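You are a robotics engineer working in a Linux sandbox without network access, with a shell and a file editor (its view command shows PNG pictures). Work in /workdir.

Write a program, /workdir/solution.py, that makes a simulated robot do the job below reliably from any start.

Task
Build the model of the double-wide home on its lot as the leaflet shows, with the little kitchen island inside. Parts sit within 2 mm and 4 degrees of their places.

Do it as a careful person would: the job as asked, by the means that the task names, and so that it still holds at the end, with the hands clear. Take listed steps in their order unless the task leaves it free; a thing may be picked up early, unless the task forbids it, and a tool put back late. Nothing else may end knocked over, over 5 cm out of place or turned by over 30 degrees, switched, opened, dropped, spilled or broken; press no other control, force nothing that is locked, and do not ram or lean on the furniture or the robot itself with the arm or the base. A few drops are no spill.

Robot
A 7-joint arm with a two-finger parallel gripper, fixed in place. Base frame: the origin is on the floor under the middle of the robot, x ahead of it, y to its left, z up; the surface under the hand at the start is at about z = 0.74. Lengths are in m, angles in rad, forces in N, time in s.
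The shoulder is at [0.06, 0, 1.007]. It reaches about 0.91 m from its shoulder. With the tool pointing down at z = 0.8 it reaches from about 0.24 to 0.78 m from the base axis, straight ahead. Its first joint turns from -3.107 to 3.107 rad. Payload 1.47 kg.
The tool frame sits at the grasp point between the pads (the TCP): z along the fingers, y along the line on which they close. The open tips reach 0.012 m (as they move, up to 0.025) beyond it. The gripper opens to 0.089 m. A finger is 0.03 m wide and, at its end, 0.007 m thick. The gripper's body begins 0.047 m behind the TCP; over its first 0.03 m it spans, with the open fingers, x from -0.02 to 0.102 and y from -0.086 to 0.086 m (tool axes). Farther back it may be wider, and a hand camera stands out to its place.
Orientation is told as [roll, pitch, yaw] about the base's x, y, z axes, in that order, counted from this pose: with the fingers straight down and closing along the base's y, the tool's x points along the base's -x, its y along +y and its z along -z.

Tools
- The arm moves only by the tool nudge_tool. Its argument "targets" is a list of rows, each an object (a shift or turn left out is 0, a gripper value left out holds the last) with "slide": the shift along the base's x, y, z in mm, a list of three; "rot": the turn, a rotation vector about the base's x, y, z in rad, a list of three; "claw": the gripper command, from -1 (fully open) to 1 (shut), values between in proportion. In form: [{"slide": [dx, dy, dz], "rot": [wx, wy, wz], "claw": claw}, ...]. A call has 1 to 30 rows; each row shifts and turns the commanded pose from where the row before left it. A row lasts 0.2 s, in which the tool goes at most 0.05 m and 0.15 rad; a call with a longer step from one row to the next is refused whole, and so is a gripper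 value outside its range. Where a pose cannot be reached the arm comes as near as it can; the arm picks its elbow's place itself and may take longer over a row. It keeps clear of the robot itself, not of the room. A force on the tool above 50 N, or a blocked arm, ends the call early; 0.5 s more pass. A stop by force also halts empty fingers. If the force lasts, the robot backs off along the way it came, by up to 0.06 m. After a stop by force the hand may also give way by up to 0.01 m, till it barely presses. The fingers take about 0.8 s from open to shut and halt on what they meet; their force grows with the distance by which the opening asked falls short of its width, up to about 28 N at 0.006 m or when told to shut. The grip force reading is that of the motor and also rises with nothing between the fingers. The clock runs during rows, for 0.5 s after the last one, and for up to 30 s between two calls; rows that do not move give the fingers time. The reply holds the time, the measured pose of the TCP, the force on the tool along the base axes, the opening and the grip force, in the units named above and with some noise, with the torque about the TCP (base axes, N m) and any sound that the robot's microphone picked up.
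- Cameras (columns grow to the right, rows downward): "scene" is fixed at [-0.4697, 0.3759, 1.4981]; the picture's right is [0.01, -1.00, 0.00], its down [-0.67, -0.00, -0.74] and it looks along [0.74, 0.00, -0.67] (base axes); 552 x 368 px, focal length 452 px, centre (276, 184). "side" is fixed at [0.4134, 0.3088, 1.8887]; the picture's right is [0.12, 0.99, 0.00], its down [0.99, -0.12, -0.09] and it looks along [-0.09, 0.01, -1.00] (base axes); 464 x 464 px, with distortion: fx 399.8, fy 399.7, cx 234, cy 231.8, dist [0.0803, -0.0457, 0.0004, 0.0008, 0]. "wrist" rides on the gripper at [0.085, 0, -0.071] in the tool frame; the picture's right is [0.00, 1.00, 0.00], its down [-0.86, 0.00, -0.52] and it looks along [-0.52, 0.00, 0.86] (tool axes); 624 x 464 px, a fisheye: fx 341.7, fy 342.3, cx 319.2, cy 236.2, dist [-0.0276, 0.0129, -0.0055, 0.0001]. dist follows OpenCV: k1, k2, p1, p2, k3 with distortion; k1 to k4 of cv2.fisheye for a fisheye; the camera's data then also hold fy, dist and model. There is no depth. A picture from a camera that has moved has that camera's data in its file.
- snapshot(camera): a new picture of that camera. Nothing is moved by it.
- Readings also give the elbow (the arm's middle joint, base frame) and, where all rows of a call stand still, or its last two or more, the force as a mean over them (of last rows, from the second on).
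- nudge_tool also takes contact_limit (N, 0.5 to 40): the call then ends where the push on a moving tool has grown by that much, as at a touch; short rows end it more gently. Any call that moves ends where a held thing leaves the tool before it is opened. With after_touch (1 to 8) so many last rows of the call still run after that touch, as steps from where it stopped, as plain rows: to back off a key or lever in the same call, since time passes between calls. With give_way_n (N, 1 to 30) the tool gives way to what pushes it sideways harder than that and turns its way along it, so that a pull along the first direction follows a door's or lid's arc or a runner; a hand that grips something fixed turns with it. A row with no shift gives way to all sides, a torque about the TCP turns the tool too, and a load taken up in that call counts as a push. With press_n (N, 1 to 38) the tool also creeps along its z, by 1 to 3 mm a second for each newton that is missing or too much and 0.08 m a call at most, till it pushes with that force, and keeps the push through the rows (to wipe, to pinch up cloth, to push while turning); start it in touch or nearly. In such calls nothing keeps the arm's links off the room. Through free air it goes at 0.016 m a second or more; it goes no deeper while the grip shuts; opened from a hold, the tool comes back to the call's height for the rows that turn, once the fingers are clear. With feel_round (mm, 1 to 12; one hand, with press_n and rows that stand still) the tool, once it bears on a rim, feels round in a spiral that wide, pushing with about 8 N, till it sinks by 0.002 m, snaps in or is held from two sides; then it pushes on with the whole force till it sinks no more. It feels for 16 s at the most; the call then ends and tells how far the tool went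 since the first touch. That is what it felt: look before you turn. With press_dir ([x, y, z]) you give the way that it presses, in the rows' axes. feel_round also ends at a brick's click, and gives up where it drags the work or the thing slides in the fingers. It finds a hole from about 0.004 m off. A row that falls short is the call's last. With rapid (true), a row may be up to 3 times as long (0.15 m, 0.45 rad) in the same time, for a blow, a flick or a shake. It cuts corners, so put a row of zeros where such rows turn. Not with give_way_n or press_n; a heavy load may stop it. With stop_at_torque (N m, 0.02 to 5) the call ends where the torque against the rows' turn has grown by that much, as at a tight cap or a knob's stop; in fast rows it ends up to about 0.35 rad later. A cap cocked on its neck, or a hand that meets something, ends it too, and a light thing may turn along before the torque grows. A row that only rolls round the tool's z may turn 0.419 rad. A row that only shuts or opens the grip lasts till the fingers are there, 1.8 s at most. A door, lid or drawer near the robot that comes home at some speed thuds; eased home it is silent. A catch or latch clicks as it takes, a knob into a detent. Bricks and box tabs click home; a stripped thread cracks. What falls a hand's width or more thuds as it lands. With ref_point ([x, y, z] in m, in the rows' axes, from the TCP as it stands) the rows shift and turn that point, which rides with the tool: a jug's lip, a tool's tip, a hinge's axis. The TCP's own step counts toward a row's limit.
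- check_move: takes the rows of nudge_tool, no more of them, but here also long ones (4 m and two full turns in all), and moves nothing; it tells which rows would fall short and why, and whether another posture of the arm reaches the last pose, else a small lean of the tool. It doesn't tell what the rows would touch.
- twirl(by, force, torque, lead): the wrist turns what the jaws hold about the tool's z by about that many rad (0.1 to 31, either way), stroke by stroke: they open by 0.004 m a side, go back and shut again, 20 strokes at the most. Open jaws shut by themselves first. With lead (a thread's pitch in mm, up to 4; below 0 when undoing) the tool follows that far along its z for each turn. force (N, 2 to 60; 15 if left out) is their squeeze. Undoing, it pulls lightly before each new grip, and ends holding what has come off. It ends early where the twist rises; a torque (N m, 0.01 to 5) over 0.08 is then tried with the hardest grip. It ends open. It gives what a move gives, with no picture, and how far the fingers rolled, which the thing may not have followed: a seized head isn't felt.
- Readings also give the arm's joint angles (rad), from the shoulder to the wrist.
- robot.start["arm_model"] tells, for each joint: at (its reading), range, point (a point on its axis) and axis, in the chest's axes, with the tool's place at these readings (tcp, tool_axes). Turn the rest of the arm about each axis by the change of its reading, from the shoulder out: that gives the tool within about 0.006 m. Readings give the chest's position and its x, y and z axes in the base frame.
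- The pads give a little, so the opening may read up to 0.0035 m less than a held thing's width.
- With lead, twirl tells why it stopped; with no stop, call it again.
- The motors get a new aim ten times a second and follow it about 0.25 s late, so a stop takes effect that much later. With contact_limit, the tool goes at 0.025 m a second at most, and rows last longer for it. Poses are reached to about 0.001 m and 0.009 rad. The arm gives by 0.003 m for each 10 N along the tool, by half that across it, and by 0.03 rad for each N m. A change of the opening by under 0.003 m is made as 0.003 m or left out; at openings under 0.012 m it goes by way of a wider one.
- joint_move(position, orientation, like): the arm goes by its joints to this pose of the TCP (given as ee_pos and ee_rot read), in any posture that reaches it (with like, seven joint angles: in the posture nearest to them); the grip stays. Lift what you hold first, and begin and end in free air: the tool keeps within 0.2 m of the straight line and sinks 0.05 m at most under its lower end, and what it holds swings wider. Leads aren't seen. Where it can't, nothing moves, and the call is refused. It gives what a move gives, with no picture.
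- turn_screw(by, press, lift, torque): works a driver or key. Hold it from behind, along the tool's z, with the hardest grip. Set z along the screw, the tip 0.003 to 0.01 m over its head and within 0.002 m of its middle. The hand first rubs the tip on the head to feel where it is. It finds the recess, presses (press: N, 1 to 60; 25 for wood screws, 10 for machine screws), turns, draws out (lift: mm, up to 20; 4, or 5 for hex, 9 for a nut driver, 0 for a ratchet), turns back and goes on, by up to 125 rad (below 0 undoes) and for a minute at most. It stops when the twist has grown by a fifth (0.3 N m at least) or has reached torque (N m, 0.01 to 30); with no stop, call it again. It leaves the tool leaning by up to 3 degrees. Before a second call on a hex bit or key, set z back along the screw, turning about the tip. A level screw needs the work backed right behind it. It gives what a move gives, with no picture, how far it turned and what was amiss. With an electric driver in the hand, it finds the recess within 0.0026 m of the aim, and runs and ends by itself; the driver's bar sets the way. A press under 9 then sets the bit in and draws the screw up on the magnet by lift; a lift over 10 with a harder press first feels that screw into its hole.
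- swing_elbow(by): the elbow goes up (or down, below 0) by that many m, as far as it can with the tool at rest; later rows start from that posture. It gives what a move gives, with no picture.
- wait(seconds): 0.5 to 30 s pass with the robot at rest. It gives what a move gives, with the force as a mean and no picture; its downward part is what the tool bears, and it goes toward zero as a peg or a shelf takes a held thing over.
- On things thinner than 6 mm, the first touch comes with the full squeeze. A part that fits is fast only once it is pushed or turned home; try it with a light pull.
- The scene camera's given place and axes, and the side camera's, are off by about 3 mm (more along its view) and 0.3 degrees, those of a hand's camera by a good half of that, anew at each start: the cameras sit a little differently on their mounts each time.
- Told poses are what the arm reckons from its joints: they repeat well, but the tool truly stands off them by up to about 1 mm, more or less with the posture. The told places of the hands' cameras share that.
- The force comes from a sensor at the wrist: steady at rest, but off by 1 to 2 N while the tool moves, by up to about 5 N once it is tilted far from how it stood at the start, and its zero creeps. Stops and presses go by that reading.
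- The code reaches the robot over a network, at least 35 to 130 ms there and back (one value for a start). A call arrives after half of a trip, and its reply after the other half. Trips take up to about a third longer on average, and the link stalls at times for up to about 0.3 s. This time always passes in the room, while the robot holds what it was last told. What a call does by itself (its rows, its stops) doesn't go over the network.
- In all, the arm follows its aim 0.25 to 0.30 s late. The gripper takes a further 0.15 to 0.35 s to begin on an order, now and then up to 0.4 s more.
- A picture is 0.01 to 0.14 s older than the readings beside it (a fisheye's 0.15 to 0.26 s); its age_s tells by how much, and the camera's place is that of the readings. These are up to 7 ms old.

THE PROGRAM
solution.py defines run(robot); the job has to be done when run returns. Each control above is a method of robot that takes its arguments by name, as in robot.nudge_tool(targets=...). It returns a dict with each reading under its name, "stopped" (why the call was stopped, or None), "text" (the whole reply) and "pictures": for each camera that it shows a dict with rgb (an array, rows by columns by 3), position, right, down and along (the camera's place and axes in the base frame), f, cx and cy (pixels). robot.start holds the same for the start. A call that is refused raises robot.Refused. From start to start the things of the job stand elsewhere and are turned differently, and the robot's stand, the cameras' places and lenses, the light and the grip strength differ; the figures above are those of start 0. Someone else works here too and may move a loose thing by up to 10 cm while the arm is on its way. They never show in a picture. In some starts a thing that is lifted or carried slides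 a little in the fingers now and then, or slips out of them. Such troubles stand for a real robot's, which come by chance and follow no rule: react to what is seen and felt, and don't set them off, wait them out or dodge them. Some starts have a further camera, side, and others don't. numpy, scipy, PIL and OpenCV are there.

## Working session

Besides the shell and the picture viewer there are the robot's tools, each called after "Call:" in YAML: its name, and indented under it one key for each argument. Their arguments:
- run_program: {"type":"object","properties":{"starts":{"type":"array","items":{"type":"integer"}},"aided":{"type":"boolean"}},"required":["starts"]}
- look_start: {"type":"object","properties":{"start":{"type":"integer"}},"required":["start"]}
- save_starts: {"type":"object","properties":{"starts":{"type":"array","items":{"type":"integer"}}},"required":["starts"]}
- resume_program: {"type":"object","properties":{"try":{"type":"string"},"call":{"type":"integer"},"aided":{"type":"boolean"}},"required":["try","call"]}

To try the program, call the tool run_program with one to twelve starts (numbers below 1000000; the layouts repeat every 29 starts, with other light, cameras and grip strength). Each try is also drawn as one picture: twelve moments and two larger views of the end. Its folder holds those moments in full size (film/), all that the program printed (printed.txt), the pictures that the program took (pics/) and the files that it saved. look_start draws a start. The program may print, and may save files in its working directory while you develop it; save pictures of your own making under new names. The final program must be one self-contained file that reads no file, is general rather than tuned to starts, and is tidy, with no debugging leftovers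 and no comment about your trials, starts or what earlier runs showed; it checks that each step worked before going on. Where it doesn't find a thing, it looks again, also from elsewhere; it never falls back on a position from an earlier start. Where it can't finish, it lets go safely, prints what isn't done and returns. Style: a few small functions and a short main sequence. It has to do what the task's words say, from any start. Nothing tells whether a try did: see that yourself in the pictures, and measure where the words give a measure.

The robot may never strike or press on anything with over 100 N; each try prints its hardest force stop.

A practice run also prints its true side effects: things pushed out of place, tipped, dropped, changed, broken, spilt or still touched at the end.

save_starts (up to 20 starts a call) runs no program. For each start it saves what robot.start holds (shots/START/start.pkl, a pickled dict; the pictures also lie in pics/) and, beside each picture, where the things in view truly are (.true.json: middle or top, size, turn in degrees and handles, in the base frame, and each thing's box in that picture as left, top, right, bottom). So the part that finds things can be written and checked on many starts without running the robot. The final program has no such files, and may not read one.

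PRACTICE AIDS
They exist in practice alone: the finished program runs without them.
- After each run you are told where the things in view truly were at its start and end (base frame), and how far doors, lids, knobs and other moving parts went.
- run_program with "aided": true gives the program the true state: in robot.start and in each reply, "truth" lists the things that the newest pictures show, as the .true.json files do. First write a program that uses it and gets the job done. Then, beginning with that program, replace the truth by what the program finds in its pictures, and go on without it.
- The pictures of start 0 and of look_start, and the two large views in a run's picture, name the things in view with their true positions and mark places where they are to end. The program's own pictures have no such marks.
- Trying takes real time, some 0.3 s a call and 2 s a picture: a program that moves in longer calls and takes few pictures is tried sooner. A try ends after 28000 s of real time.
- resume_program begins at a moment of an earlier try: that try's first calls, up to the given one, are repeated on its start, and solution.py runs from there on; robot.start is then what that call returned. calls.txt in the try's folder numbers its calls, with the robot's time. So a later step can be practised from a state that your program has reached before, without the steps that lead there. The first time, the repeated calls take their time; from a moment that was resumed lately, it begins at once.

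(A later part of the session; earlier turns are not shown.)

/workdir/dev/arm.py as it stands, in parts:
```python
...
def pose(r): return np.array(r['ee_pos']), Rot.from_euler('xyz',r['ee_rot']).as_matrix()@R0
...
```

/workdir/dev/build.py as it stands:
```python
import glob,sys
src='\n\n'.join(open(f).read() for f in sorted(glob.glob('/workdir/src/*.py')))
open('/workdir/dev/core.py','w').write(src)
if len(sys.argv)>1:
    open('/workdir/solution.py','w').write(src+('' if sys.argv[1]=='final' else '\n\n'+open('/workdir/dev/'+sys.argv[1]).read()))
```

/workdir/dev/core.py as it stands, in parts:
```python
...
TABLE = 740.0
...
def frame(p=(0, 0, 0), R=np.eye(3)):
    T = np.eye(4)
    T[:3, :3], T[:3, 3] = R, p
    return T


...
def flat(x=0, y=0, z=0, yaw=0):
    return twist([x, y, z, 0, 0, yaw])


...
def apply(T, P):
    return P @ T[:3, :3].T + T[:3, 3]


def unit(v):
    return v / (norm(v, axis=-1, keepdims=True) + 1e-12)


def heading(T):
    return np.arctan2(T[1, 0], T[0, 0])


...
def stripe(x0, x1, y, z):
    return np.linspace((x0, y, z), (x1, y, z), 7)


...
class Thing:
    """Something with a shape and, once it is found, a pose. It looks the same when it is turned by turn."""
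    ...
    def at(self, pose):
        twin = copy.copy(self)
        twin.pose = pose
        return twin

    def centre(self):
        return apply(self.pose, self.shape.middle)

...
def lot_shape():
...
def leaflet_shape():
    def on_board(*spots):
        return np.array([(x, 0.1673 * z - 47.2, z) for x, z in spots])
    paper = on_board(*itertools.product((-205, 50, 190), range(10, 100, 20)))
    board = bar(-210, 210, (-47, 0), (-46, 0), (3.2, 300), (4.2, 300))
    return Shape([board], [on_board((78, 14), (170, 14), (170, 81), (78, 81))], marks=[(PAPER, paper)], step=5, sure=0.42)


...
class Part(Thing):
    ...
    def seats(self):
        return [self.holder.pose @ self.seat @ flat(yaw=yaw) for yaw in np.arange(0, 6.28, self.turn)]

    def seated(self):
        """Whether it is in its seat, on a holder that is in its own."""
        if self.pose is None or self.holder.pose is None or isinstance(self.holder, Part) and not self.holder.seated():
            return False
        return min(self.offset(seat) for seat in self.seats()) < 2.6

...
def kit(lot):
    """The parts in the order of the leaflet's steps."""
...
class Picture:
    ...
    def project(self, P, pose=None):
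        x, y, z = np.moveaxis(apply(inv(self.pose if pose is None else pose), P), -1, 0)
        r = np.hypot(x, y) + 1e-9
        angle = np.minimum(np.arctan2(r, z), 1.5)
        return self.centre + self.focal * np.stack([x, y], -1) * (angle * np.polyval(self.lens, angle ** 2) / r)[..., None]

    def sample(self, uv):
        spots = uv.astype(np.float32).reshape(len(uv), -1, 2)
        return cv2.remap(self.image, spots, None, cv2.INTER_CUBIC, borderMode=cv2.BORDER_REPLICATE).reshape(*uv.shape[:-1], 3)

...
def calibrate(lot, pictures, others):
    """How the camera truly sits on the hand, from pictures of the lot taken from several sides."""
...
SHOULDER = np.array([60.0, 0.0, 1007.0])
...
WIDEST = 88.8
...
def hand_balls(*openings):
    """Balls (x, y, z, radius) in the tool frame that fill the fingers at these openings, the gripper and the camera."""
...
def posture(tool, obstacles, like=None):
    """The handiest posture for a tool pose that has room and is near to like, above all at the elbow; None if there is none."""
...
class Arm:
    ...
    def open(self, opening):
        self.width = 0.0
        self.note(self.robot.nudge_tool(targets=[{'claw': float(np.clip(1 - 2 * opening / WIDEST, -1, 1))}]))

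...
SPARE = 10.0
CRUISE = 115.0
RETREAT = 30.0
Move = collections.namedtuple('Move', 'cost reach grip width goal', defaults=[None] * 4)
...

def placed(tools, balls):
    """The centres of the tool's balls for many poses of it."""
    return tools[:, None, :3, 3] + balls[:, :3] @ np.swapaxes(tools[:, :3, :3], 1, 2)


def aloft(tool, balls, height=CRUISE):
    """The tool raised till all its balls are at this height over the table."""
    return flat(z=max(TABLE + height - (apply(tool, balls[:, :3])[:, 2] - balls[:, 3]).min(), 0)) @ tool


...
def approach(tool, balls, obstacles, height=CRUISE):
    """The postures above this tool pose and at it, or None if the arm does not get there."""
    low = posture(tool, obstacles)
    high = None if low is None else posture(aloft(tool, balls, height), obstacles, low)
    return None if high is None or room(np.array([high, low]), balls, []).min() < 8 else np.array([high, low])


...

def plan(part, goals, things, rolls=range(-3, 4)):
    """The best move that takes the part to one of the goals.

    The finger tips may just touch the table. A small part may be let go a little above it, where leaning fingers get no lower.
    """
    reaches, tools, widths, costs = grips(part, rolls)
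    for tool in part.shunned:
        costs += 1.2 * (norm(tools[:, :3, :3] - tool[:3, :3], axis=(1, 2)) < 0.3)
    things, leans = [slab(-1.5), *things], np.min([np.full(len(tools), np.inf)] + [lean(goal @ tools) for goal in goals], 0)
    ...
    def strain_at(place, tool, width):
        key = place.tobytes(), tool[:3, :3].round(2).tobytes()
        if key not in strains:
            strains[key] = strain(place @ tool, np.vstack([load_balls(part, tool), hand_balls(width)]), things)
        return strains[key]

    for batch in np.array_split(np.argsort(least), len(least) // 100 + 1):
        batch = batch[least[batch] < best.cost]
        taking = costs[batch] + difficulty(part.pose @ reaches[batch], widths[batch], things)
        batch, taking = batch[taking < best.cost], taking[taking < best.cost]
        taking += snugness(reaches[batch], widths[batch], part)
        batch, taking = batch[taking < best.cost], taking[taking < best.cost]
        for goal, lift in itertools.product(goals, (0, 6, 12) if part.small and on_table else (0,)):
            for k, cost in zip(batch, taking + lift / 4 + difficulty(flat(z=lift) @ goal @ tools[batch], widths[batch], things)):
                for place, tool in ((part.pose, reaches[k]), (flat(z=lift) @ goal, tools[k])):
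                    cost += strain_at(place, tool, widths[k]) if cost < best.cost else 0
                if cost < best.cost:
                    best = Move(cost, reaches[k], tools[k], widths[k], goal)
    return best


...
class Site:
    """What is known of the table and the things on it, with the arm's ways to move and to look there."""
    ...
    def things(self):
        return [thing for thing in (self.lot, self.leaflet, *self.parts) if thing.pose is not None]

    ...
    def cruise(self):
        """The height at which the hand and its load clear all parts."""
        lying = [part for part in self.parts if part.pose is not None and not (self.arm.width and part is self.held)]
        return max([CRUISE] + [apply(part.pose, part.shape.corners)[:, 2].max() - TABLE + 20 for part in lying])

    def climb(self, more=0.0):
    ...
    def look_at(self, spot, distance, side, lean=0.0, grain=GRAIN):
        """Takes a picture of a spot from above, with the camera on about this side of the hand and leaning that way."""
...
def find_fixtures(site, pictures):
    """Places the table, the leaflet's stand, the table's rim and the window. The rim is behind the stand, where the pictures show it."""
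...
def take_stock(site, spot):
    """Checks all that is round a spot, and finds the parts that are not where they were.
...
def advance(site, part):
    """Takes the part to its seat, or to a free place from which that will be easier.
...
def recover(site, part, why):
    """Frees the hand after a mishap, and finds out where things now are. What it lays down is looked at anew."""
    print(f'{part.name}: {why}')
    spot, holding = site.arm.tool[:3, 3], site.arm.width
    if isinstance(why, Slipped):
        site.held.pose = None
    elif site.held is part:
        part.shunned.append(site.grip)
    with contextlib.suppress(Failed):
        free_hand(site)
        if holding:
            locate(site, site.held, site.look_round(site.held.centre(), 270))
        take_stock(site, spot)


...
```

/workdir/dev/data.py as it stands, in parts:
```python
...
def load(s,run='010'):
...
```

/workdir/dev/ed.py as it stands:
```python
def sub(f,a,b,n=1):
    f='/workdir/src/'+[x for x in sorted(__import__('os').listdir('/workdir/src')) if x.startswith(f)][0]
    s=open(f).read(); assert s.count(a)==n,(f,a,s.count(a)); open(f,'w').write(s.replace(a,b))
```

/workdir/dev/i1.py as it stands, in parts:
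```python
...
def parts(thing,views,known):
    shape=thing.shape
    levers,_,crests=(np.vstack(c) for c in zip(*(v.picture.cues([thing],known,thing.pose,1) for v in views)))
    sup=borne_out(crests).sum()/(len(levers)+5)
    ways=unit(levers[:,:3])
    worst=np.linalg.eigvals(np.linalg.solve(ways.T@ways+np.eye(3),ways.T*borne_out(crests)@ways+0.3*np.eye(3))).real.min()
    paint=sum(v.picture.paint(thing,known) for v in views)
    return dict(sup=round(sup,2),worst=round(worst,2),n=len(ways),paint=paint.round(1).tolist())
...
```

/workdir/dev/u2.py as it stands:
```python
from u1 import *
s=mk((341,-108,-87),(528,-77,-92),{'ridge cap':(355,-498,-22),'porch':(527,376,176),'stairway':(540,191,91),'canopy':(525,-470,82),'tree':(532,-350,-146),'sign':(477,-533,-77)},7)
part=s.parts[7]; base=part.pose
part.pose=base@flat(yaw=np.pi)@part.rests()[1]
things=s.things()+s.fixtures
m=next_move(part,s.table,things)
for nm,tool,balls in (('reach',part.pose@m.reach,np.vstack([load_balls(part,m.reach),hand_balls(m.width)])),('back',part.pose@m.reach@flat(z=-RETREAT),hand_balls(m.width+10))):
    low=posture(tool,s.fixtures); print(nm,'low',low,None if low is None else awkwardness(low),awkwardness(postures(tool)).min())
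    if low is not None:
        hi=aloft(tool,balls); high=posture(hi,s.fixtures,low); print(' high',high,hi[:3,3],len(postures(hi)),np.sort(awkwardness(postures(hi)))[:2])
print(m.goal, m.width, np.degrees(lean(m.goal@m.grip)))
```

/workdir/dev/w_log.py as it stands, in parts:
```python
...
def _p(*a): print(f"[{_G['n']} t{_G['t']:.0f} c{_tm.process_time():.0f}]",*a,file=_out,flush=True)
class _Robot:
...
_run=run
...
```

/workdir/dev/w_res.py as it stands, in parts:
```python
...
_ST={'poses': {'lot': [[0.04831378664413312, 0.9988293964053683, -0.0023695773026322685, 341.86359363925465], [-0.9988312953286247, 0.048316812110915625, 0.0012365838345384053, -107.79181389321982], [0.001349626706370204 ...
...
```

```bash
cd /workdir/dev; export OMP_NUM_THREADS=1 OPENBLAS_NUM_THREADS=1; sed -i 's/,awkwardness(postures(tool)).min())/,len(postures(tool)),tool[:3,3],tool[:3,2])/; s/,np.sort(awkwardness(postures(hi)))\[:2\]//' u2.py; python3 u2.py; cd ..; grep -B3 -A22 "PLAN ridge cap 9.7\|PLAN ridge cap 7.4" runs/*/trace.txt | grep -v "fit:" | cut -c1-200 | head -70
```

```text
reach low None None 0 [ 381.53 -517.21  772.7 ] [-0.39  0.36 -0.85]
back low None None 0 [ 393.09 -528.11  798.15] [-0.39  0.36 -0.85]
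[[  -0.     -0.73   -0.68  327.62]
 [  -0.     -0.68    0.73 -397.12]
 [  -1.      0.     -0.    840.3 ]
 [   0.      0.      0.      1.  ]] 24.4 59.99994270422625
runs/021_start103/trace.txt-[448 t777 c188]    nudge [0 0 0] 0.37 -> [151.8 482.6 773.3] F [-0.5  0.6  0.2] op 27.9 
runs/021_start103/trace.txt-[449 t779 c188] PLAN ridge cap inf 
runs/021_start103/trace.txt-[449 t779 c190] PLAN ridge cap inf 
runs/021_start103/trace.txt:[449 t779 c198] PLAN ridge cap 7.4 w18.0 at [-37.    0.   -4.3] lean 50/40 head 0 to [-1. -0.  0.] [211. 457. 840.]
runs/021_start103/trace.txt-[451 t791 c198]    nudge [0 0 0] 0.37 -> [151.  487.8 881.9] F [-0.1  0.7 -0.1] op 27.9 
runs/021_start103/trace.txt-[457 t798 c198] look 96 sight 
runs/021_start103/trace.txt-[460 t804 c198] look 97 sight 
runs/021_start103/trace.txt-[463 t807 c198] look 98 sight 
runs/021_start103/trace.txt-[463 t807 c198] FAILED the ridge cap is not where it was
runs/021_start103/trace.txt-[464 t808 c198]    nudge [0 0 0] 0.28 -> [159.  433.1 769.2] F [ 0.   0.6 -0.3] op 31.9 
runs/021_start103/trace.txt-[467 t814 c198]    nudge [0 0 0] -1.0 -> [160.6 410.2 882.5] F [-0.2  0.7 -0.4] op 88.7 
runs/021_start103/trace.txt-[467 t814 c198] STOCK
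runs/021_start103/trace.txt-[472 t819 c198] look 99 look_at 
runs/021_start103/trace.txt-[476 t824 c198] look 100 look_at 
runs/021_start103/trace.txt-[479 t827 c198] look 101 look_at 
runs/021_start103/trace.txt-[479 t827 c214]    SIGHT ridge cap 0.43 truth-est [-1.4 -0.9 -0.6] yaw 0.2 tilt 164/166
runs/021_start103/trace.txt-[483 t848 c214] look 102 look_at 
runs/021_start103/trace.txt-[487 t854 c214] look 103 look_at 
runs/021_start103/trace.txt-[490 t856 c214] look 104 look_at 
runs/021_start103/trace.txt-[490 t856 c229]    SIGHT ridge cap 0.43 truth-est [-1.2 -1.2 -0.4] yaw 0.2 tilt 164/165
runs/021_start103/trace.txt-[490 t856 c229] STOCKED ['ridge cap'] missing []
runs/021_start103/trace.txt-[490 t856 c229] PLAN ridge cap inf 
runs/021_start103/trace.txt-[490 t856 c231] PLAN ridge cap inf 
runs/021_start103/trace.txt:[490 t856 c239] PLAN ridge cap 9.7 w18.0 at [-11.8  -0.  -10.3] lean 33/60 head 180 to [-1.  0. -0.] [141. 473. 840.]
runs/021_start103/trace.txt-[491 t883 c239]    nudge [0 0 0] 0.37 -> [168.3 461.3 880.4] F [-0.3  0.6 -0.1] op 28.5 
runs/021_start103/trace.txt-[495 t888 c239] look 105 sight 
runs/021_start103/trace.txt-[499 t894 c239] look 106 sight 
runs/021_start103/trace.txt-[503 t898 c240] look 107 sight 
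runs/021_start103/trace.txt-[504 t900 c240]    nudge [0 0 0] 1.0 -> [143.1 482.9 774.8] F [-0.4  0.5  0.3] op 18.0 
runs/021_start103/trace.txt-[512 t911 c240] look 108 set_down INHAND [-1.6 -0.1  1.3] tilt 90
runs/021_start103/trace.txt-[514 t920 c240]    nudge [  0.   0. -23.] 0 -> [141.1 459.9 853.7] F [-0.1  0.1  0.6] op 18.0 stopped in row 17: the force on the tool changed by as much as was asked; the 
runs/021_start103/trace.txt-[515 t921 c240]    nudge [0 0 0] 0.37 -> [141.1 459.9 853.7] F [-0.3  0.5 -0.3] op 27.9 
runs/021_start103/trace.txt-[516 t923 c241] PLAN ridge cap 7.1 w18.0 at [-39.2   0.   40.3] lean 30/60 head 0 to [0. 0. 1.] [433. 273. 808.]
runs/021_start103/trace.txt-[516 t923 c243] PLAN ridge cap 4.6 w18.0 at [-43.7   0.   32.6] lean 30/60 head 0 to [-0.  0.  1.] [155. 472. 740.]
runs/021_start103/trace.txt-[518 t928 c243]    nudge [0 0 0] 0.37 -> [140.3 434.2 985.4] F [-0.2  0.5 -0.5] op 27.9 
runs/021_start103/trace.txt-[524 t936 c243] look 109 sight 
runs/021_start103/trace.txt-[528 t942 c243] look 110 sight 
runs/021_start103/trace.txt-[531 t945 c243] look 111 sight 
```

```bash
cd /workdir/dev; export OMP_NUM_THREADS=1 OPENBLAS_NUM_THREADS=1; cp core.py core_old.py; python3 - <<'EOF'
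from ed import sub
sub('50','''def placed(tools, balls):''','''def cruise(things):
    """The height at which the hand and its load clear all parts among the things."""
    return max([CRUISE] + [apply(part.pose, part.shape.corners)[:, 2].max() - TABLE + 20 for part in things if isinstance(part, Part)])


def placed(tools, balls):''')
sub('50','''def plan(part, goals, things, rolls''','''def in_reach(tool, part, things):
    """Whether the arm gets to this pose of the hand at a part and backs off from it, with a little to spare."""
    outward, height = frame(4 * unit(tool[:3, 3] - SHOULDER)), cruise([part, *things])
    return all(approach(outward @ tool @ flat(z=-back), hand_balls(WIDEST / 2), things, height) is not None for back in (0, RETREAT))


def plan(part, goals, things, rolls''')
sub('50','''        key = place.tobytes(), tool[:3, :3].round(2).tobytes()
''','''        key = place.tobytes(), tool[:3, :3].round(2).tobytes(), (tool[:3, 3] // 30).tobytes()
''')
sub('50','''                for place, tool in ((part.pose, reaches[k]), (flat(z=lift) @ goal, tools[k])):
                    cost += strain_at(place, tool, widths[k]) if cost < best.cost else 0
                if cost < best.cost:
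''','''                ends = (part.pose, reaches[k]), (flat(z=lift) @ goal, tools[k])
                for place, tool in ends:
                    cost += strain_at(place, tool, widths[k]) if cost < best.cost else 0
                if cost < best.cost and all(in_reach(place @ tool, part.at(place), things) for place, tool in ends):
''')
sub('50','''        if cost < best.cost:
            best = Move(cost, inv(part.pose) @ tool''','''        if cost < best.cost and in_reach(tool, part, things):
            best = Move(cost, inv(part.pose) @ tool''')
sub('60','''        """The height at which the hand and its load clear all parts."""
        lying = [part for part in self.parts if part.pose is not None and not (self.arm.width and part is self.held)]
        return max([CRUISE] + [apply(part.pose, part.shape.corners)[:, 2].max() - TABLE + 20 for part in lying])
''','''        return cruise([thing for thing in self.things() if not (self.arm.width and thing is self.held)])
''')
sub('70','''    elif site.held is part:
        part.shunned.append(site.grip)
''','''    elif site.held:
        site.held.shunned.append(site.grip)
''')
EOF
python3 build.py; time python3 u1.py; cat data.py | head -30; python3 -c "
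import json;print(str(json.load(open('/workdir/shots/3/pics/000_side.true.json')))[:600])" 2>&1 | tail -1; ls ../shots/3 ../shots/3/pics; python3 -c "
import pickle;t=pickle.load(open('truth.pkl','rb'));print(type(t),len(t),str(t[3])[:900])"
```

```text
rest [-0.    0.96  0.29] [ 355.   -498.    748.33] -0.41277699109600313
 move 10.461075168259248 (np.float64(33.97313469166184), array([-1.,  0., -0.])) 15.461991786956787
 drag inf
   move 10.461075168259248 [ 322.53 -465.67  799.6 ] [ 0.36 -0.43 -0.83] True
   sign 0.6794782799047083 [ 477.   -533.    805.77] [-0. -0. -1.] True
rest [-0.    0.96  0.29] [ 355.   -498.    748.33] 2.72881566249379
 move 12.355369378968287 (np.float64(30.385010803144077), array([-1.,  0., -0.])) 16.52413296699524
 drag inf
   move 12.355369378968287 [ 348.36 -504.28  797.95] [-0.41  0.3  -0.86] True
   sign 0.6794782799047083 [ 477.   -533.    805.77] [-0. -0. -1.] True
rest [ 0.  0. -1.] [ 355.   -498.    751.09] -0.2843037829475904
 move 6.668095464576349 (np.float64(29.999999999999993), array([-1.,  0., -0.])) 15.790389776229858
 drag inf
   move 6.668095464576349 [ 352.04 -497.13  795.85] [ 0.48 -0.14 -0.87] True
   sign 0.7548393431448845 [ 477.   -533.    805.77] [-0. -0. -1.] True
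rest [ 0.  0. -1.] [ 355.   -498.    751.09] 2.857288870642203
 move 6.383377764675595 (np.float64(29.999999999999993), array([-1.,  0., -0.])) 15.673278093338013
 drag inf
   move 6.383377764675595 [ 357.96 -498.87  795.85] [-0.48  0.14 -0.87] True
   sign 0.7548393431448834 [ 477.   -533.    805.77] [-0. -0. -1.] True
rest [-0.    0.37 -0.93] [ 355.   -498.    751.41] -0.29139019841924524
 move 10.236683986439848 (np.float64(36.47807480406877), array([-1.,  0., -0.])) 15.386512041091919
 drag inf
   move 10.236683986439848 [ 334.65 -472.68  797.43] [ 0.39 -0.45 -0.8 ] True
   sign 0.7418300285575826 [ 477.   -533.    801.77] [-0. -0. -1.] True
rest [-0.    0.37 -0.93] [ 355.   -498.    751.41] 2.850202455170548
 move 10.60023041405766 (np.float64(30.476167082349015), array([-1.,  0., -0.])) 15.720598697662354
 drag inf
   move 10.60023041405766 [ 351.03 -505.15  798.18] [-0.43  0.27 -0.86] True
   sign 0.7699215325584636 [ 477.   -533.    805.77] [-0. -0. -1.] True
rest [-1.  0. -0.] [ 355.  -498.   840.3] -0.3839724353277302
 move 8.960664269368378 (np.float64(30.49213929308152), array([0., 0., 1.])) 10.486671209335327
 drag inf
   move 8.960664269368378 [ 335.04 -534.05  859.57] [ 0.28  0.42 -0.86] True
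rest [-1.  0. -0.] [ 355.  -498.   840.3] 2.757620218262063
 move 4.824816606016225 (np.float64(30.00000000004962), array([0., 0., 1.])) 5.922600507736206
 drag inf
   move 4.824816606016225 [ 367.08 -468.11  906.55] [-0.19 -0.46 -0.87] True
import sys,pickle,time; sys.path.insert(0,'/workdir/dev')
from core import *
import cam as C
np.set_printoptions(precision=2,suppress=True,linewidth=170)
NAME={'back chassis':'model chassis','front chassis':'model chassis','grey section':'grey model section','cream section':'cream model section','island':'model island','porch':'model porch','stairway':'model stairway','canopy':'porch canopy','sign':'yard sign','tree':'model tree','lot':'model lot','leaflet':'model leaflet'}
SHAPES={'model lot':lot_shape(),'model leaflet':leaflet_shape(),**{NAME.get(p.name,p.name):p.shape for p in kit(None)}}
def tp(t):
    T=flat(t['centre'][0]*1000,t['centre'][1]*1000,t['foot_top_z'][0]*1000,np.radians(t['yaw']))
    return T@flat(y=2) if 'roof' in t['name'] else T
def load(s,run='010'):
    L=pickle.load(open(f'/workdir/runs/{run}_start{s}/log.pkl','rb'))
    pics=[Picture(l['cam'],l['tool'],l['opening'],np.eye(4),np.ones(3)) for l in L]
    T={}
    for l in L:
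        for t in l['truth']:
            if t['name'] in SHAPES: T[(t['name'],tuple(t['centre']) if t['name']=='model chassis' else 0)]=Thing(t['name'],SHAPES[t['name']],tp(t))
    p=pics[1]; lot=T['model lot',0]; white=np.median(p.sample(p.project(apply(lot.pose,stripe(-90,90,40,12)))),0)
    for p in pics: p.white=white
    return pics,list(T.values())
def overlay(pic,things,others=(),k=2,col=(0,0,255)):
    im=cv2.resize(C.bright(pic.image[...,::-1],.7),None,fx=k,fy=k,interpolation=cv2.INTER_CUBIC)
    if things:
      P,D=pic.edges(things,others)
      for u in (pic.project(P)+.5)*k-.5: cv2.circle(im,tuple(u.round().astype(int)),0 if k<2 else 1,col,-1)
    return im
def err(a,b,sym=1):
    v=untwist(inv(a)@b); per=2*np.pi/sym if sym else 1e-9
    return np.r_[v[:3],np.degrees((heading(inv(a)@b)+per/2)%per-per/2)]
SYM={'model chassis':2,'model island':2,'ridge cap':2,'model porch':2,'porch canopy':2,'yard sign':2,'model tree':0}

{'time_s': 0.0, 'things': [{'name': 'model lot', 'centre': [0.353, 0.287, 0.755], 'size': [0.29, 0.215, 0.03], 'yaw': -45.0, 'tilt': 0, 'foot_top_z': [0.74, 0.77], 'box': [189, 161, 322, 274]}, {'name': 'model chassis', 'centre': [0.199, 0.422, 0.746], 'size': [0.196, 0.046, 0.012], 'yaw': 47.0, 'tilt': 0, 'foot_top_z': [0.74, 0.752], 'box': [163, 214, 208, 288]}, {'name': 'model chassis', 'centre': [0.108, 0.479, 0.746], 'size': [0.196, 0.046, 0.012], 'yaw': 45.0, 'tilt': 0, 'foot_top_z': [0.74, 0.752], 'box': [129, 237, 173, 314]}, {'name': 'cream model section', 'centre': [0.078, 0.577, 0.7
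../shots/3:
pics
start.pkl

../shots/3/pics:
000_scene.json
000_scene.png
000_scene.true.json
000_side.json
000_side.png
000_side.true.json
000_wrist.json
000_wrist.png
000_wrist.true.json
<class 'dict'> 29 [{'name': 'model lot', 'centre': [0.353, 0.287, 0.755], 'size': [0.29, 0.215, 0.03], 'yaw': -45.0, 'tilt': 0, 'foot_top_z': [0.74, 0.77], 'box': [292, -31, 563, 242]}, {'name': 'model chassis', 'centre': [0.199, 0.422, 0.746], 'size': [0.196, 0.046, 0.012], 'yaw': 47.0, 'tilt': 0, 'foot_top_z': [0.74, 0.752], 'box': [468, -58, 587, 95]}, {'name': 'model chassis', 'centre': [0.108, 0.479, 0.746], 'size': [0.196, 0.046, 0.012], 'yaw': 45.0, 'tilt': 0, 'foot_top_z': [0.74, 0.752], 'box': [498, -105, 619, 51]}, {'name': 'cream model section', 'centre': [0.078, 0.577, 0.76], 'size': [0.2, 0.055, 0.04], 'yaw': 50.0, 'tilt': 0, 'foot_top_z': [0.74, 0.78], 'box': [549, -92, 669, 62]}, {'name': 'grey model section', 'centre': [-0.021, 0.64, 0.76], 'size': [0.2, 0.055, 0.04], 'yaw': 53.0, 'tilt': 0, 'foot_top_z': [0.74, 0.78]}, {'name': 'model island', 'centre': [0.142, 0.737, 0.746], 'size': [0.0
real	2m6.526s
user	2m1.132s
sys	0m4.575s
```

```bash
cd /workdir/dev; cat w_res.py; sed -n 360,378p ../runs/046_start3126/calls.txt; export OMP_NUM_THREADS=1 OPENBLAS_NUM_THREADS=1; cat > u3.py <<'EOF'
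import pickle,sys,time,types,importlib,numpy as np
import core,core_old
T=pickle.load(open('truth.pkl','rb'))
NAME={'back chassis':'model chassis','front chassis':'model chassis','grey section':'grey model section','cream section':'cream model section','island':'model island','porch':'model porch','stairway':'model stairway','canopy':'porch canopy','sign':'yard sign','tree':'model tree'}
def mk(c,L):
    s=c.Site.__new__(c.Site); s.lot,s.leaflet=c.Thing('lot',c.lot_shape()),c.Thing('leaflet',c.leaflet_shape()); s.parts=c.kit(s.lot); L=list(L)
    def pop(n):
        t=next(t for t in L if t['name']==n); L.remove(t); return c.flat(t['centre'][0]*1000,t['centre'][1]*1000,c.TABLE,np.radians(t['yaw']))
    s.lot.pose=pop('model lot'); s.leaflet.pose=pop('model leaflet')@c.flat(y=21.5)
    for p in s.parts: p.pose=pop(NAME.get(p.name,p.name))
    c.find_fixtures(s,[]); return s
if __name__=='__main__':
  for k in map(int,sys.argv[1:]):
    res={}
    for c in (core_old,core):
        s=mk(c,T[k]); t=time.time(); r=[]
        for p in s.parts:
            m=c.plan(p,p.seats(),[x for x in s.things()+s.fixtures if x is not p]); r.append(m.cost); p.pose=p.seats()[0]
        res[c]=np.array(r),time.time()-t
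    (a,ta),(b,tb)=res.values()
    print(k,f'{ta:.0f}s {tb:.0f}s max',b.max().round(1),[(s.parts[i].name,a[i].round(2),b[i].round(2)) for i in range(13) if not abs(a[i]-b[i])<0.15],flush=True)
EOF
nohup python3 u3.py $(seq 0 28) > /tmp/u3.txt 2>&1 &
sleep 45; cat /tmp/u3.txt
```

```text
# ---- development logging wrapper
import pickle as _pk, time as _tm, sys as _sys
np.set_printoptions(precision=2,suppress=True,linewidth=170)
_NAME={'back chassis':'model chassis','front chassis':'model chassis','grey section':'grey model section','cream section':'cream model section','island':'model island','porch':'model porch','stairway':'model stairway','canopy':'porch canopy','sign':'yard sign','tree':'model tree','lot':'model lot','leaflet':'model leaflet'}
_G=dict(n=0,t=0,site=None,truth=None,reply=None,pic=-1)
_out=open('trace.txt','w')
def _by(k=2): return _sys._getframe(k).f_code.co_name
def _p(*a): print(f"[{_G['n']} t{_G['t']:.0f} c{_tm.process_time():.0f}]",*a,file=_out,flush=True)
class _Robot:
    def __init__(s,r): s.r=r; s.start=r.start; s.Refused=r.Refused
    def __getattr__(s,k):
        f=getattr(s.r,k)
        def g(**kw):
            try: r=f(**kw)
            except s.r.Refused as e: _p('REFUSED',k,str(e)[:200]); raise
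            _G['n']+=1; _G['t']=r.get('time',_G['t']); _G['reply']=r
            if r.get('truth'): _G['truth']=r['truth']
            if k=='nudge_tool':
                rows=kw['targets']; sh=np.sum([x.get('slide',[0,0,0]) for x in rows],0)
                if r['stopped'] or 'claw' in rows[0] or 'feel_round' in kw or _by(4)=='drag': _p('   nudge',sh,np.round(rows[0].get('claw',0),2),'->',1000*np.array(r['ee_pos']),'F',np.array(r['wrist_force']),'op',round(1000*r['opening'],1),(r['stopped'] or '').replace('; the commanded pose is now the measured one',''),*[l[32:] for l in r['text'].split('\n') if l.startswith('the tool went')])
            elif r.get('stopped'): _p('  ',k,r['stopped'])
            t=r.get('text','')
            for line in t.split('\n'):
                if any(w in line.lower() for w in('sound','heard','thud','click','microphone')): _p('   ',line[:150])
            return r
        return g
def _terr(th):
    c=[t for t in _G['truth'] or [] if t['name']==_NAME.get(th.name,th.name)]
    if not c or th.pose is None: return ''
    mid=apply(th.pose,(th.shape.low+th.shape.high)/2); t=min(c,key=lambda t:norm(1000*np.array(t['centre'])-mid))
    per=np.degrees(th.turn); return f"truth-est {(1000*np.array(t['centre'])-mid).round(1)} yaw {(t['yaw']-np.degrees(heading(th.pose))+per/2)%per-per/2:.1f} tilt {t['tilt']}/{np.degrees(np.arccos(th.pose[2,2].clip(-1,1))):.0f}"
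_look=Site.look
def look(self,*a):
    p=_look(self,*a); _G['pic']+=1; _G['site']=self
    _pk.dump(dict(cam={**_G['reply']['pictures']['wrist'],'rgb':p.image.astype(np.float16)},tool=p.tool,opening=self.arm.opening,q=self.arm.q,correction=self.correction,white=p.white,truth=_G['truth'],poses={t.name:t.pose for t in self.things()},built=[t.name for t in self.built()],held=self.arm.width and self.held.name,grip=self.grip,table=self.table,by=_by()),open(f"look{_G['pic']:03d}.pkl",'wb'))
    x=''
    if self.arm.width and _G['truth']:
        th=self.held; c=[t for t in _G['truth'] if t['name']==_NAME.get(th.name,th.name)]
        if c:
            mid=apply(th.pose,(th.shape.low+th.shape.high)/2); t=min(c,key=lambda t:norm(1000*np.array(t['centre'])-mid)); x=f"INHAND {(apply(inv(p.tool),1000*np.array(t['centre']))-apply(inv(_G['grip0']),(th.shape.low+th.shape.high)/2)).round(1)} tilt {t['tilt']}"
    _p(f"look {_G['pic']}",_by(),x); return p
Site.look=look
_fit=fit
def fit(things,pictures,slack,others,pivot):
    r=_fit(things,pictures,slack,others,pivot); by=_by()
    if by not in('judge',):
        d=untwist(inv(pivot)@r[1]@pivot); _p(f'   fit:{by} {things[0].name}+{len(things)-1} {r[0]:.2f} sh{pictures[0].share(things[0],others):.2f}',d[:3].round(1),(1000*d[3:]).round(),_terr(things[0].at(r[1]@things[0].pose)))
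    return r
_best=best_sighting
def best_sighting(site,part,*a):
    r=_best(site,part,*a); _p(f'   SIGHT {part.name} {r[0]:.2f}',_terr(part.at(r[1]))); return r
_identify=identify
def identify(things,*a,**k):
    r=_identify(things,*a,**k)
    for t in things: _p('   identify',t.name,'-' if t.pose is None else t.pose[:3,3].round(),_terr(t))
    return r
_plan=plan
def plan(part,*a,**k):
    r=_plan(part,*a,**k)
    if _by()=='next_move': _p('PLAN',part.name,f'{r.cost:.1f}','' if r.grip is None else f'w{r.width} at {r.grip[:3,3].round(1)} lean {np.degrees(lean(part.pose@r.reach)):.0f}/{np.degrees(lean(r.goal@r.grip)):.0f} skew {np.degrees(untwist(r.reach@inv(r.grip))[3:]).round()} head {np.degrees(heading(r.grip)):.0f} to {r.goal[2,:3].round(1)} {r.goal[:3,3].round()}')
    return r
_cal=calibrate
def calibrate(*a): X=_cal(*a); v=untwist(X); _p('CALIB',v[:3],1000*v[3:]); return X
_init=Failed.__init__
def _finit(self,*a): _init(self,*a); _p('FAILED',*a)
Failed.__init__=_finit
_slide=Arm.slide
def slide(self,goal,*a,**k):
    if _by()=='insert' and 'contact_limit' in k: _G['home']=goal[2,3]+2
    _slide(self,goal,*a,**k)
_press=Arm.press
def press(self,f,**k): a=self.tool[:3,3]; _press(self,f,**k); _p(f'   PRESS {f} {k} from {a[2]-_G["home"]:.1f} to {self.tool[2,3]-_G["home"]:.1f}',(self.tool[:3,3]-a)[:2].round(1))
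Arm.press=press
Arm.slide=slide
_pick=pick
def pick(site,*a):
    try: _pick(site,*a); _p('PICKED miss',untwist(inv(a[1].grip)@site.grip)[:3].round(1),'op',site.arm.width-a[1].width)
    finally: _G['grip0']=site.grip
_take=take_stock
def take_stock(site,spot):
    _p('STOCK'); _take(site,spot); _p('STOCKED',[p.name for p in site.to_do()][:1],'missing',[p.name for p in site.parts if p.pose is None])
_run=run
def run(robot):
    _run(_Robot(robot)); _p('END')
_swing=Arm.swing
def swing(self,q):
    a=self.q
    try: _swing(self,q)
    finally:
        if norm(link_frames(q)[3][0]-link_frames(self.q)[3][0])>25: _p('   SWING off',a,q,self.q)
Arm.swing=swing
_pd=plan_drag
def plan_drag(part,things):
    r=_pd(part,things)
    if r.goal is not None: _p('DRAG',f'c{r.cost:.1f} lean {np.degrees(lean(part.pose@r.reach)):.0f}',(inv(_G['site'].table)@part.pose)[:2,3].round(1),(inv(_G['site'].table)@(r.goal-part.pose))[:2,3].round(1))
    return r

_ST={'poses': {'lot': [[0.04831378664413312, 0.9988293964053683, -0.0023695773026322685, 341.86359363925465], [-0.9988312953286247, 0.048316812110915625, 0.0012365838345384053, -107.79181389321982], [0.0013496267063702043, 0.0023070639190200235, 0.9999964279755338, 740.021468516161], [0.0, 0.0, 0.0, 1.0]], 'leaflet': [[-0.03861626926292672, 0.9992540950277332, 0.0001931800181411815, 528.4638516896048], [-0.9992535578836761, -0.038616043156053645, -0.0010621995031594208, -73.21356803055795], [-0.001053947355351048, -0.00023405400246455992, 0.999999417206678, 739.9949746000913], [0.0, 0.0, 0.0, 1.0]], 'back chassis': [[-0.048313786644132994, -0.9988293964053683, -0.0023695773026322685, 409.2561429689854], [0.9988312953286247, -0.0483168121109155, 0.0012365838345384053, -104.51559006971856], [-0.001349626706370204, -0.002307063919020022, 0.9999964279755338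, 752.1771524664009], [0.0, 0.0, 0.0, 1.0]], 'front chassis': [[0.04831378664413312, 0.9988293964053683, -0.0023695773026322685, 354.07081881758876], [-0.9988312953286247, 0.048316812110915625, 0.0012365838345384053, -107.18509393884663], [0.0013496267063702043, 0.0023070639190200235, 0.9999964279755338, 752.0496871848753], [0.0, 0.0, 0.0, 1.0]], 'grey section': [[-0.048313786644132994, -0.9988293964053683, -0.0023695773026322685, 409.2277080413538], [0.9988312953286247, -0.0483168121109155, 0.0012365838345384053, -104.5007510637041], [-0.0013496267063702041, -0.0023070639190200227, 0.9999964279755338, 764.1771096021075], [0.0, 0.0, 0.0, 1.0]], 'cream section': [[0.04831378664413312, 0.9988293964053683, -0.0023695773026322685, 354.04238388995725], [-0.9988312953286247, 0.048316812110915625, 0.0012365838345384053, -107.1702549328322], [0.0013496267063702043, 0.0023070639190200235, 0.9999964279755338, 764.0496443205818], [0.0, 0.0, 0.0, 1.0]], 'chimney roof': [[0.9998611956480861, 0.01666037358241279, 0.00014625072088111847, 361.31086551520934], [-0.016660379261858076, 0.9998612055387716, 3.770151971805647e-05, -399.15743464730326], [-0.00014560230068798205, -4.013287906024546e-05, 0.9999999885946607, 740.0119445388058], [0.0, 0.0, 0.0, 1.0]], 'cooler roof': [[0.9992013725671232, 0.03995753033687613, -0.00011326674700356002, 330.0941662357134], [-0.03995752727851295, 0.999201378684384, 2.9137865884116546e-05, -311.37885731874553], [0.0001143405669250688, -2.4588736451942827e-05, 0.9999999931608152, 740.0151270968114], [0.0, 0.0, 0.0, 1.0]], 'ridge cap': [[-0.9099315860630974, -0.414758318038824, -0.00021517969547161126, 350.6385918412361], [0.41475828398598874, -0.9099316079709494, 0.0001862267446110587, -513.7843611611086], [-0.0002730378976719109, 8.020603584887489e-05,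 0.9999999595086484, 740.0115690663523], [0.0, 0.0, 0.0, 1.0]], 'porch': [[-0.997940250038688, -0.06414735673482466, 0.0006115363076079612, 528.8069605489355], [0.06414726393842049, -0.9979404288658849, -0.0001701886829511295, 377.2366107852077], [0.0006211939592388445, -0.00013060975588595039, 0.999999798529558, 740.0383518908284], [0.0, 0.0, 0.0, 1.0]], 'stairway': [[-0.013228065553758184, -0.9999125050496696, -2.295649260067515e-05, 541.4995925568066], [0.9999125043015105, -0.013228064504127838, -4.528748512802505e-05, 191.63574074270653], [4.497985273685289e-05, -2.355354982835856e-05, 0.9999999987110213, 740.0000246859763], [0.0, 0.0, 0.0, 1.0]], 'canopy': [[-0.14717946960640413, 0.9891097168683625, 0.0004143946978102874, 525.941733165705], [-0.9891097946127867, -0.14717939862786422, -0.00019702941874086293, -470.3337497157259], [-0.0001338933501672193, -0.0004388805397868994, 0.9999998947282157, 740.0087396542739], [0.0, 0.0, 0.0, 1.0]], 'sign': [[0.2130733549030597, 0.977036188722735, 0.0001770776861337222, 477.8870935387728], [-0.9770362044298111, 0.21307335610855022, 1.2248586571181836e-05, -533.7183183541783], [-2.576322453570073e-05, -0.00017562115778284765, 0.9999999842467325, 740.0009503999748], [0.0, 0.0, 0.0, 1.0]], 'tree': [[-0.2552270467902149, -0.9668811467423133, 5.1585024381287416e-05, 533.4011623229059], [0.9668811479771162, -0.25522704730172535, -3.4780347388483814e-06, -350.2289203125234], [1.6528739674530825e-05, 4.8988899057176694e-05, 0.9999999986634441, 739.9998105870907], [0.0, 0.0, 0.0, 1.0]]}, 'correction': [[0.9999936439355795, 0.0013299851614342205, 0.0033080550043378095, 1.2137217862389564], [-0.0013347749032607133, 0.9999980635594529, 0.001446116628091587, 1.1380202730418312], [-0.003306125284828902, -0.0014505229452795355, 0.9999934827381557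, -3.342606270560219], [0.0, 0.0, 0.0, 1.0]], 'white': [57.021385192871094, 53.9651985168457, 51.444862365722656], 'table': [[-0.03861626926292672, 0.9992540950277332, 0.0001931800181411815, 527.0510557875706], [-0.9992535578836761, -0.038616043156053645, -0.0010621995031594208, -109.77176898101652], [-0.001053947355351048, -0.00023405400246455992, 0.999999417206678, 739.9564153986712], [0.0, 0.0, 0.0, 1.0]]}
def survey(site):
    site.correction,site.white,site.table=(np.array(_ST[k]) for k in ('correction','white','table'))
    for t in (site.lot,site.leaflet,*site.parts): t.pose=np.array(_ST['poses'][t.name]) if t.name in _ST['poses'] else None
    site.fixtures=find_fixtures(site,[]); site.fixtures[1].pose=site.fixtures[1].pose@flat(y=10); site.fixtures[2].pose=site.fixtures[1].pose
    take_stock(site,site.arm.tool[:3,3])
def build(site):
    part=site.parts[4]
    for _ in range(8):
        if part.seated(): break
        try: advance(site,part)
        except Failed as why: recover(site,part,why)
def run(robot):
    r=_Robot(robot); r.start={**robot.start,'pictures':robot.snapshot(camera='wrist')['pictures']}
    _run(r); _p('END')
360 518.3 s joint_move
361 520.1 s joint_move
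362 521.2 s wait
363 521.3 s snapshot
364 521.6 s snapshot
365 525.2 s nudge_tool
366 526.3 s wait
367 526.4 s snapshot
368 528.7 s nudge_tool
369 529.8 s wait
370 529.9 s snapshot
371 530.9 s nudge_tool
372 532.4 s nudge_tool
373 533.6 s nudge_tool
374 535.1 s nudge_tool
375 536.9 s nudge_tool
376 538.9 s joint_move
377 540.7 s joint_move
378 541.8 s wait
0 10s 12s max inf [('island', np.float64(6.93), np.float64(inf))]
```

```bash
cd /workdir/dev; export OMP_NUM_THREADS=1 OPENBLAS_NUM_THREADS=1; cat /tmp/u3.txt; sed -n 577,597p ../solution.py; python3 - <<'EOF'
s=open('w_res.py').read(); st=[l for l in s.split('\n') if l.startswith('_ST=')][0]
open('w_res2.py','w').write(open('w_log.py').read()+'\n'+st+'''
def survey(site):
    for t in (site.lot,site.leaflet,*site.parts[8:]): t.pose=np.array(_ST['poses'][t.name])
    site.lot.pose=flat(341.3,-108,TABLE,np.radians(-87.1))
    for p in site.parts[:7]: p.pose=p.seats()[0]
    find_fixtures(site,[]); back=heading(site.table)+np.pi/2
    pics=[site.look_at(site.lot.centre(),d,back+turn,ln) for d,turn,ln in ((270,np.pi/2,.3),(270,-np.pi/2,.3),(400,0,0),(270,np.pi,.2))]
    pics+=[site.look_at(apply(site.table,np.array([x,-140,0])),290,back) for x in (-250,250)]
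    pics=list(filter(None,pics)); con=apply(site.lot.pose,stripe(5,55,-45,12))
    site.white=np.median(pics[2].sample(pics[2].project(con)),0)
    for p in pics: p.white=site.white
    site.correction=calibrate(site.lot,pics,site.things()[1:])
    for p in pics: p.pose=p.told@site.correction
    for p in site.parts[:7]: p.pose=p.seats()[0]
    find_fixtures(site,pics[-2:])
    take_stock(site,np.array([355,-498,750.]))
def build(site):
    part=site.parts[7]
    for _ in range(9):
        if part.seated(): break
        try: advance(site,part)
        except Failed as why: recover(site,part,why)
def run(robot):
    r=_Robot(robot); r.start={**robot.start,'pictures':robot.snapshot(camera='wrist')['pictures']}
    _run(r); _p('END')
''')
EOF
cat > u4.py <<'EOF'
from u3 import *
from core import *
np.set_printoptions(precision=2,suppress=True,linewidth=170)
k,i=int(sys.argv[1]),int(sys.argv[2])
s=mk(core_old,T[k])
for p in s.parts[:i]: p.pose=p.seats()[0]
p=s.parts[i]; th=[x for x in s.things()+s.fixtures if x is not p]
m=core_old.plan(p,p.seats(),th); print(m.cost,p.pose[:3,3])
for tool in (p.pose@m.reach,m.goal@m.grip):
    print(tool[:3,3],tool[:3,2])
    for out in (0,4):
      for back in (0,30):
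        t=frame(out*unit(tool[:3,3]-SHOULDER))@tool@flat(z=-back); low=posture(t,th); hi=None if low is None else posture(aloft(t,hand_balls(44)),th,low)
        print(out,back,low,hi)
EOF
python3 u4.py 0 4
```

```text
0 10s 12s max inf [('island', np.float64(6.93), np.float64(inf))]
1 11s 14s max 3.1 []
def calibrate(lot, pictures, others):
    """How the camera truly sits on the hand, from pictures of the lot taken from several sides."""
    sightings = []
    for picture in pictures:
        support, move = fit([lot], [picture], (3, 3, 3, 0.01, 0.01, 0.02), others, lot.pose)
        if support > 0.5:
            seen = lot.at(move @ lot.pose)
            P = picture.edges([seen], others)[0][::10]
            sightings.append((picture, apply(inv(seen.pose), P), picture.project(P)))

    def errors(v):
        pose = lot.pose @ flat(v[0], v[1], TABLE - lot.pose[2, 3], v[2])
        pixels = [picture.project(apply(pose, P), picture.told @ twist(v[3:])) - uv for picture, P, uv in sightings]
        return np.r_[np.ravel(np.vstack(pixels or [0])) / 4, v / [20, 20, 0.1, 2, 2, 2, 0.004, 0.004, 0.004]]

    v = least_squares(errors, np.zeros(9), x_scale='jac').x
    lot.pose = lot.pose @ flat(v[0], v[1], TABLE - lot.pose[2, 3], v[2])
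    return twist(v[3:])


# ---------------------------------------------------------------- finding things
6.934561345329542 [157. 751. 740.]
[156.26 748.19 770.51] [-0.13  0.18 -0.97]
0 0 [ 1.4   1.22 -0.    0.74  0.2   1.03 -1.59] [ 1.38  1.18  0.04  0.5   0.13  1.31 -1.53]
0 30 [ 1.39  1.13  0.01  0.81  0.18  1.04 -1.59] [ 1.38  1.09  0.03  0.66  0.15  1.24 -1.55]
4 0 [ 1.39  1.26  0.04  0.66  0.15  1.06 -1.57] None
4 30 [ 1.39  1.17 -0.01  0.75  0.19  1.07 -1.59] [ 1.39  1.15 -0.01  0.54  0.18  1.29 -1.55]
[337.07 313.32 799.72] [ 0.12  0.12 -0.98]
0 0 [ 0.92  0.07 -0.07  2.59 -0.03  0.31  0.11] [ 0.88 -0.15 -0.03  2.53 -0.03  0.59  0.11]
0 30 [ 0.79 -0.04  0.06  2.59 -0.03  0.41  0.11] [ 0.78 -0.17  0.07  2.55 -0.01  0.59  0.09]
4 0 [ 0.91  0.08 -0.06  2.58 -0.03  0.31  0.11] [ 0.89 -0.14 -0.03  2.52 -0.03  0.59  0.11]
4 30 [ 0.85 -0.02  0.    2.58 -0.    0.41  0.09] [ 0.88 -0.16 -0.02  2.53 -0.03  0.59  0.11]
```

```bash
cd /workdir/dev; export OMP_NUM_THREADS=1 OPENBLAS_NUM_THREADS=1; pkill -f u3.py; python3 - <<'EOF'
from ed import sub
sub('50','''    """Whether the arm gets to this pose of the hand at a part and backs off from it, with a little to spare."""
    outward, height = frame(4 * unit(tool[:3, 3] - SHOULDER)), cruise([part, *things])
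    return all(approach(outward @ tool @ flat(z=-back), hand_balls(WIDEST / 2), things, height) is not None for back in (0, RETREAT))
''','''    """Whether the arm gets to this very pose of the hand at a part, and to the one that the hand backs off to."""
    hand, height = hand_balls(width + SPARE), cruise([part, *things])
    return all(approach(tool @ flat(z=-back), hand, things, height) is not None for back in (0, RETREAT))
''')
sub('50','def in_reach(tool, part, things)','def in_reach(tool, width, part, things)')
sub('50','in_reach(place @ tool, part.at(place), things)','in_reach(place @ tool, widths[k], part.at(place), things)')
sub('50','in_reach(tool, part, things):\n            best','in_reach(tool, 0, part, things):\n            best')
EOF
python3 build.py w_res2.py; nohup python3 u3.py $(seq 0 28) > /tmp/u3.txt 2>&1 &
sleep 1
```

```text
(no output)
```

Call:
resume_program:
  try: "046_start3126"
  call: 375
  aided: true

```text
start 3126: the program ran to its end; ended at 825 s after 187 calls; force stops 0; side effects: none; picture: runs/047_start3126/film.png
truly, at the start (base frame, m): model lot middle [0.341, -0.108, 0.755], turned -87.0 degrees; model chassis middle [0.359, 0.094, 0.746], turned -3.0 degrees; model chassis middle [0.35, 0.19, 0.746], turned 0.0 degrees; cream model section middle [0.358, 0.257, 0.76], turned 0.0 degrees; grey model section middle [0.298, 0.388, 0.76], turned -146.0 degrees; model island middle [0.525, 0.297, 0.746], turned -33.0 degrees; cooler roof middle [0.329, -0.313, 0.755], turned -2.0 degrees; chimney roof middle [0.36, -0.401, 0.758], turned -1.0 degrees; ridge cap middle [0.35, -0.513, 0.752], turned -24.0 degrees; model porch middle [0.527, 0.376, 0.748], turned 176.0 degrees; model stairway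 middle [0.54, 0.191, 0.746], turned 91.0 degrees; porch canopy middle [0.525, -0.47, 0.768], turned 82.0 degrees; model tree middle [0.532, -0.35, 0.778], turned -146.0 degrees; yard sign middle [0.477, -0.533, 0.758], turned -77.0 degrees; model leaflet middle [0.528, -0.077, 0.89], turned -92.0 degrees; wide window middle [0.656, -0.05, 1.085], slid to -0.0 (shut 0.0, open 0.3)
truly, at the end (base frame, m): model lot middle [0.341, -0.108, 0.755], turned -87.0 degrees; model chassis middle [0.354, -0.108, 0.758], turned 93.0 degrees; model chassis middle [0.408, -0.105, 0.758], turned 93.0 degrees; cream model section middle [0.353, -0.108, 0.784], turned -87.0 degrees; grey model section middle [0.409, -0.105, 0.784], turned 93.0 degrees; model island middle [0.352, -0.068, 0.775], turned 93.0 degrees; cooler roof middle [0.351, -0.108, 0.813], turned -87.0 degrees; chimney roof middle [0.411, -0.106, 0.816], turned 93.0 degrees; ridge cap middle [0.382, -0.107, 0.819], turned 93.0 degrees; model porch middle [0.527, 0.376, 0.748], turned 176.0 degrees; model stairway middle [0.54, 0.191, 0.746], turned 91.0 degrees; porch canopy middle [0.525, -0.47, 0.768], turned 82.0 degrees; model tree middle [0.532, -0.35, 0.778], turned -146.0 degrees; yard sign middle [0.477, -0.533, 0.758], turned -77.0 degrees; model leaflet middle [0.528, -0.077, 0.89], turned -92.0 degrees; wide window middle [0.656, -0.05, 1.085], slid to -0.0 (shut 0.0, open 0.3)
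truly, parts that move: wide window slides from 0 (shut) to 300 (open) mm: -0 at the start, -0 to -0 on the way, -0 at the end
Not built in: porch, stairway, canopy, sign, tree
```

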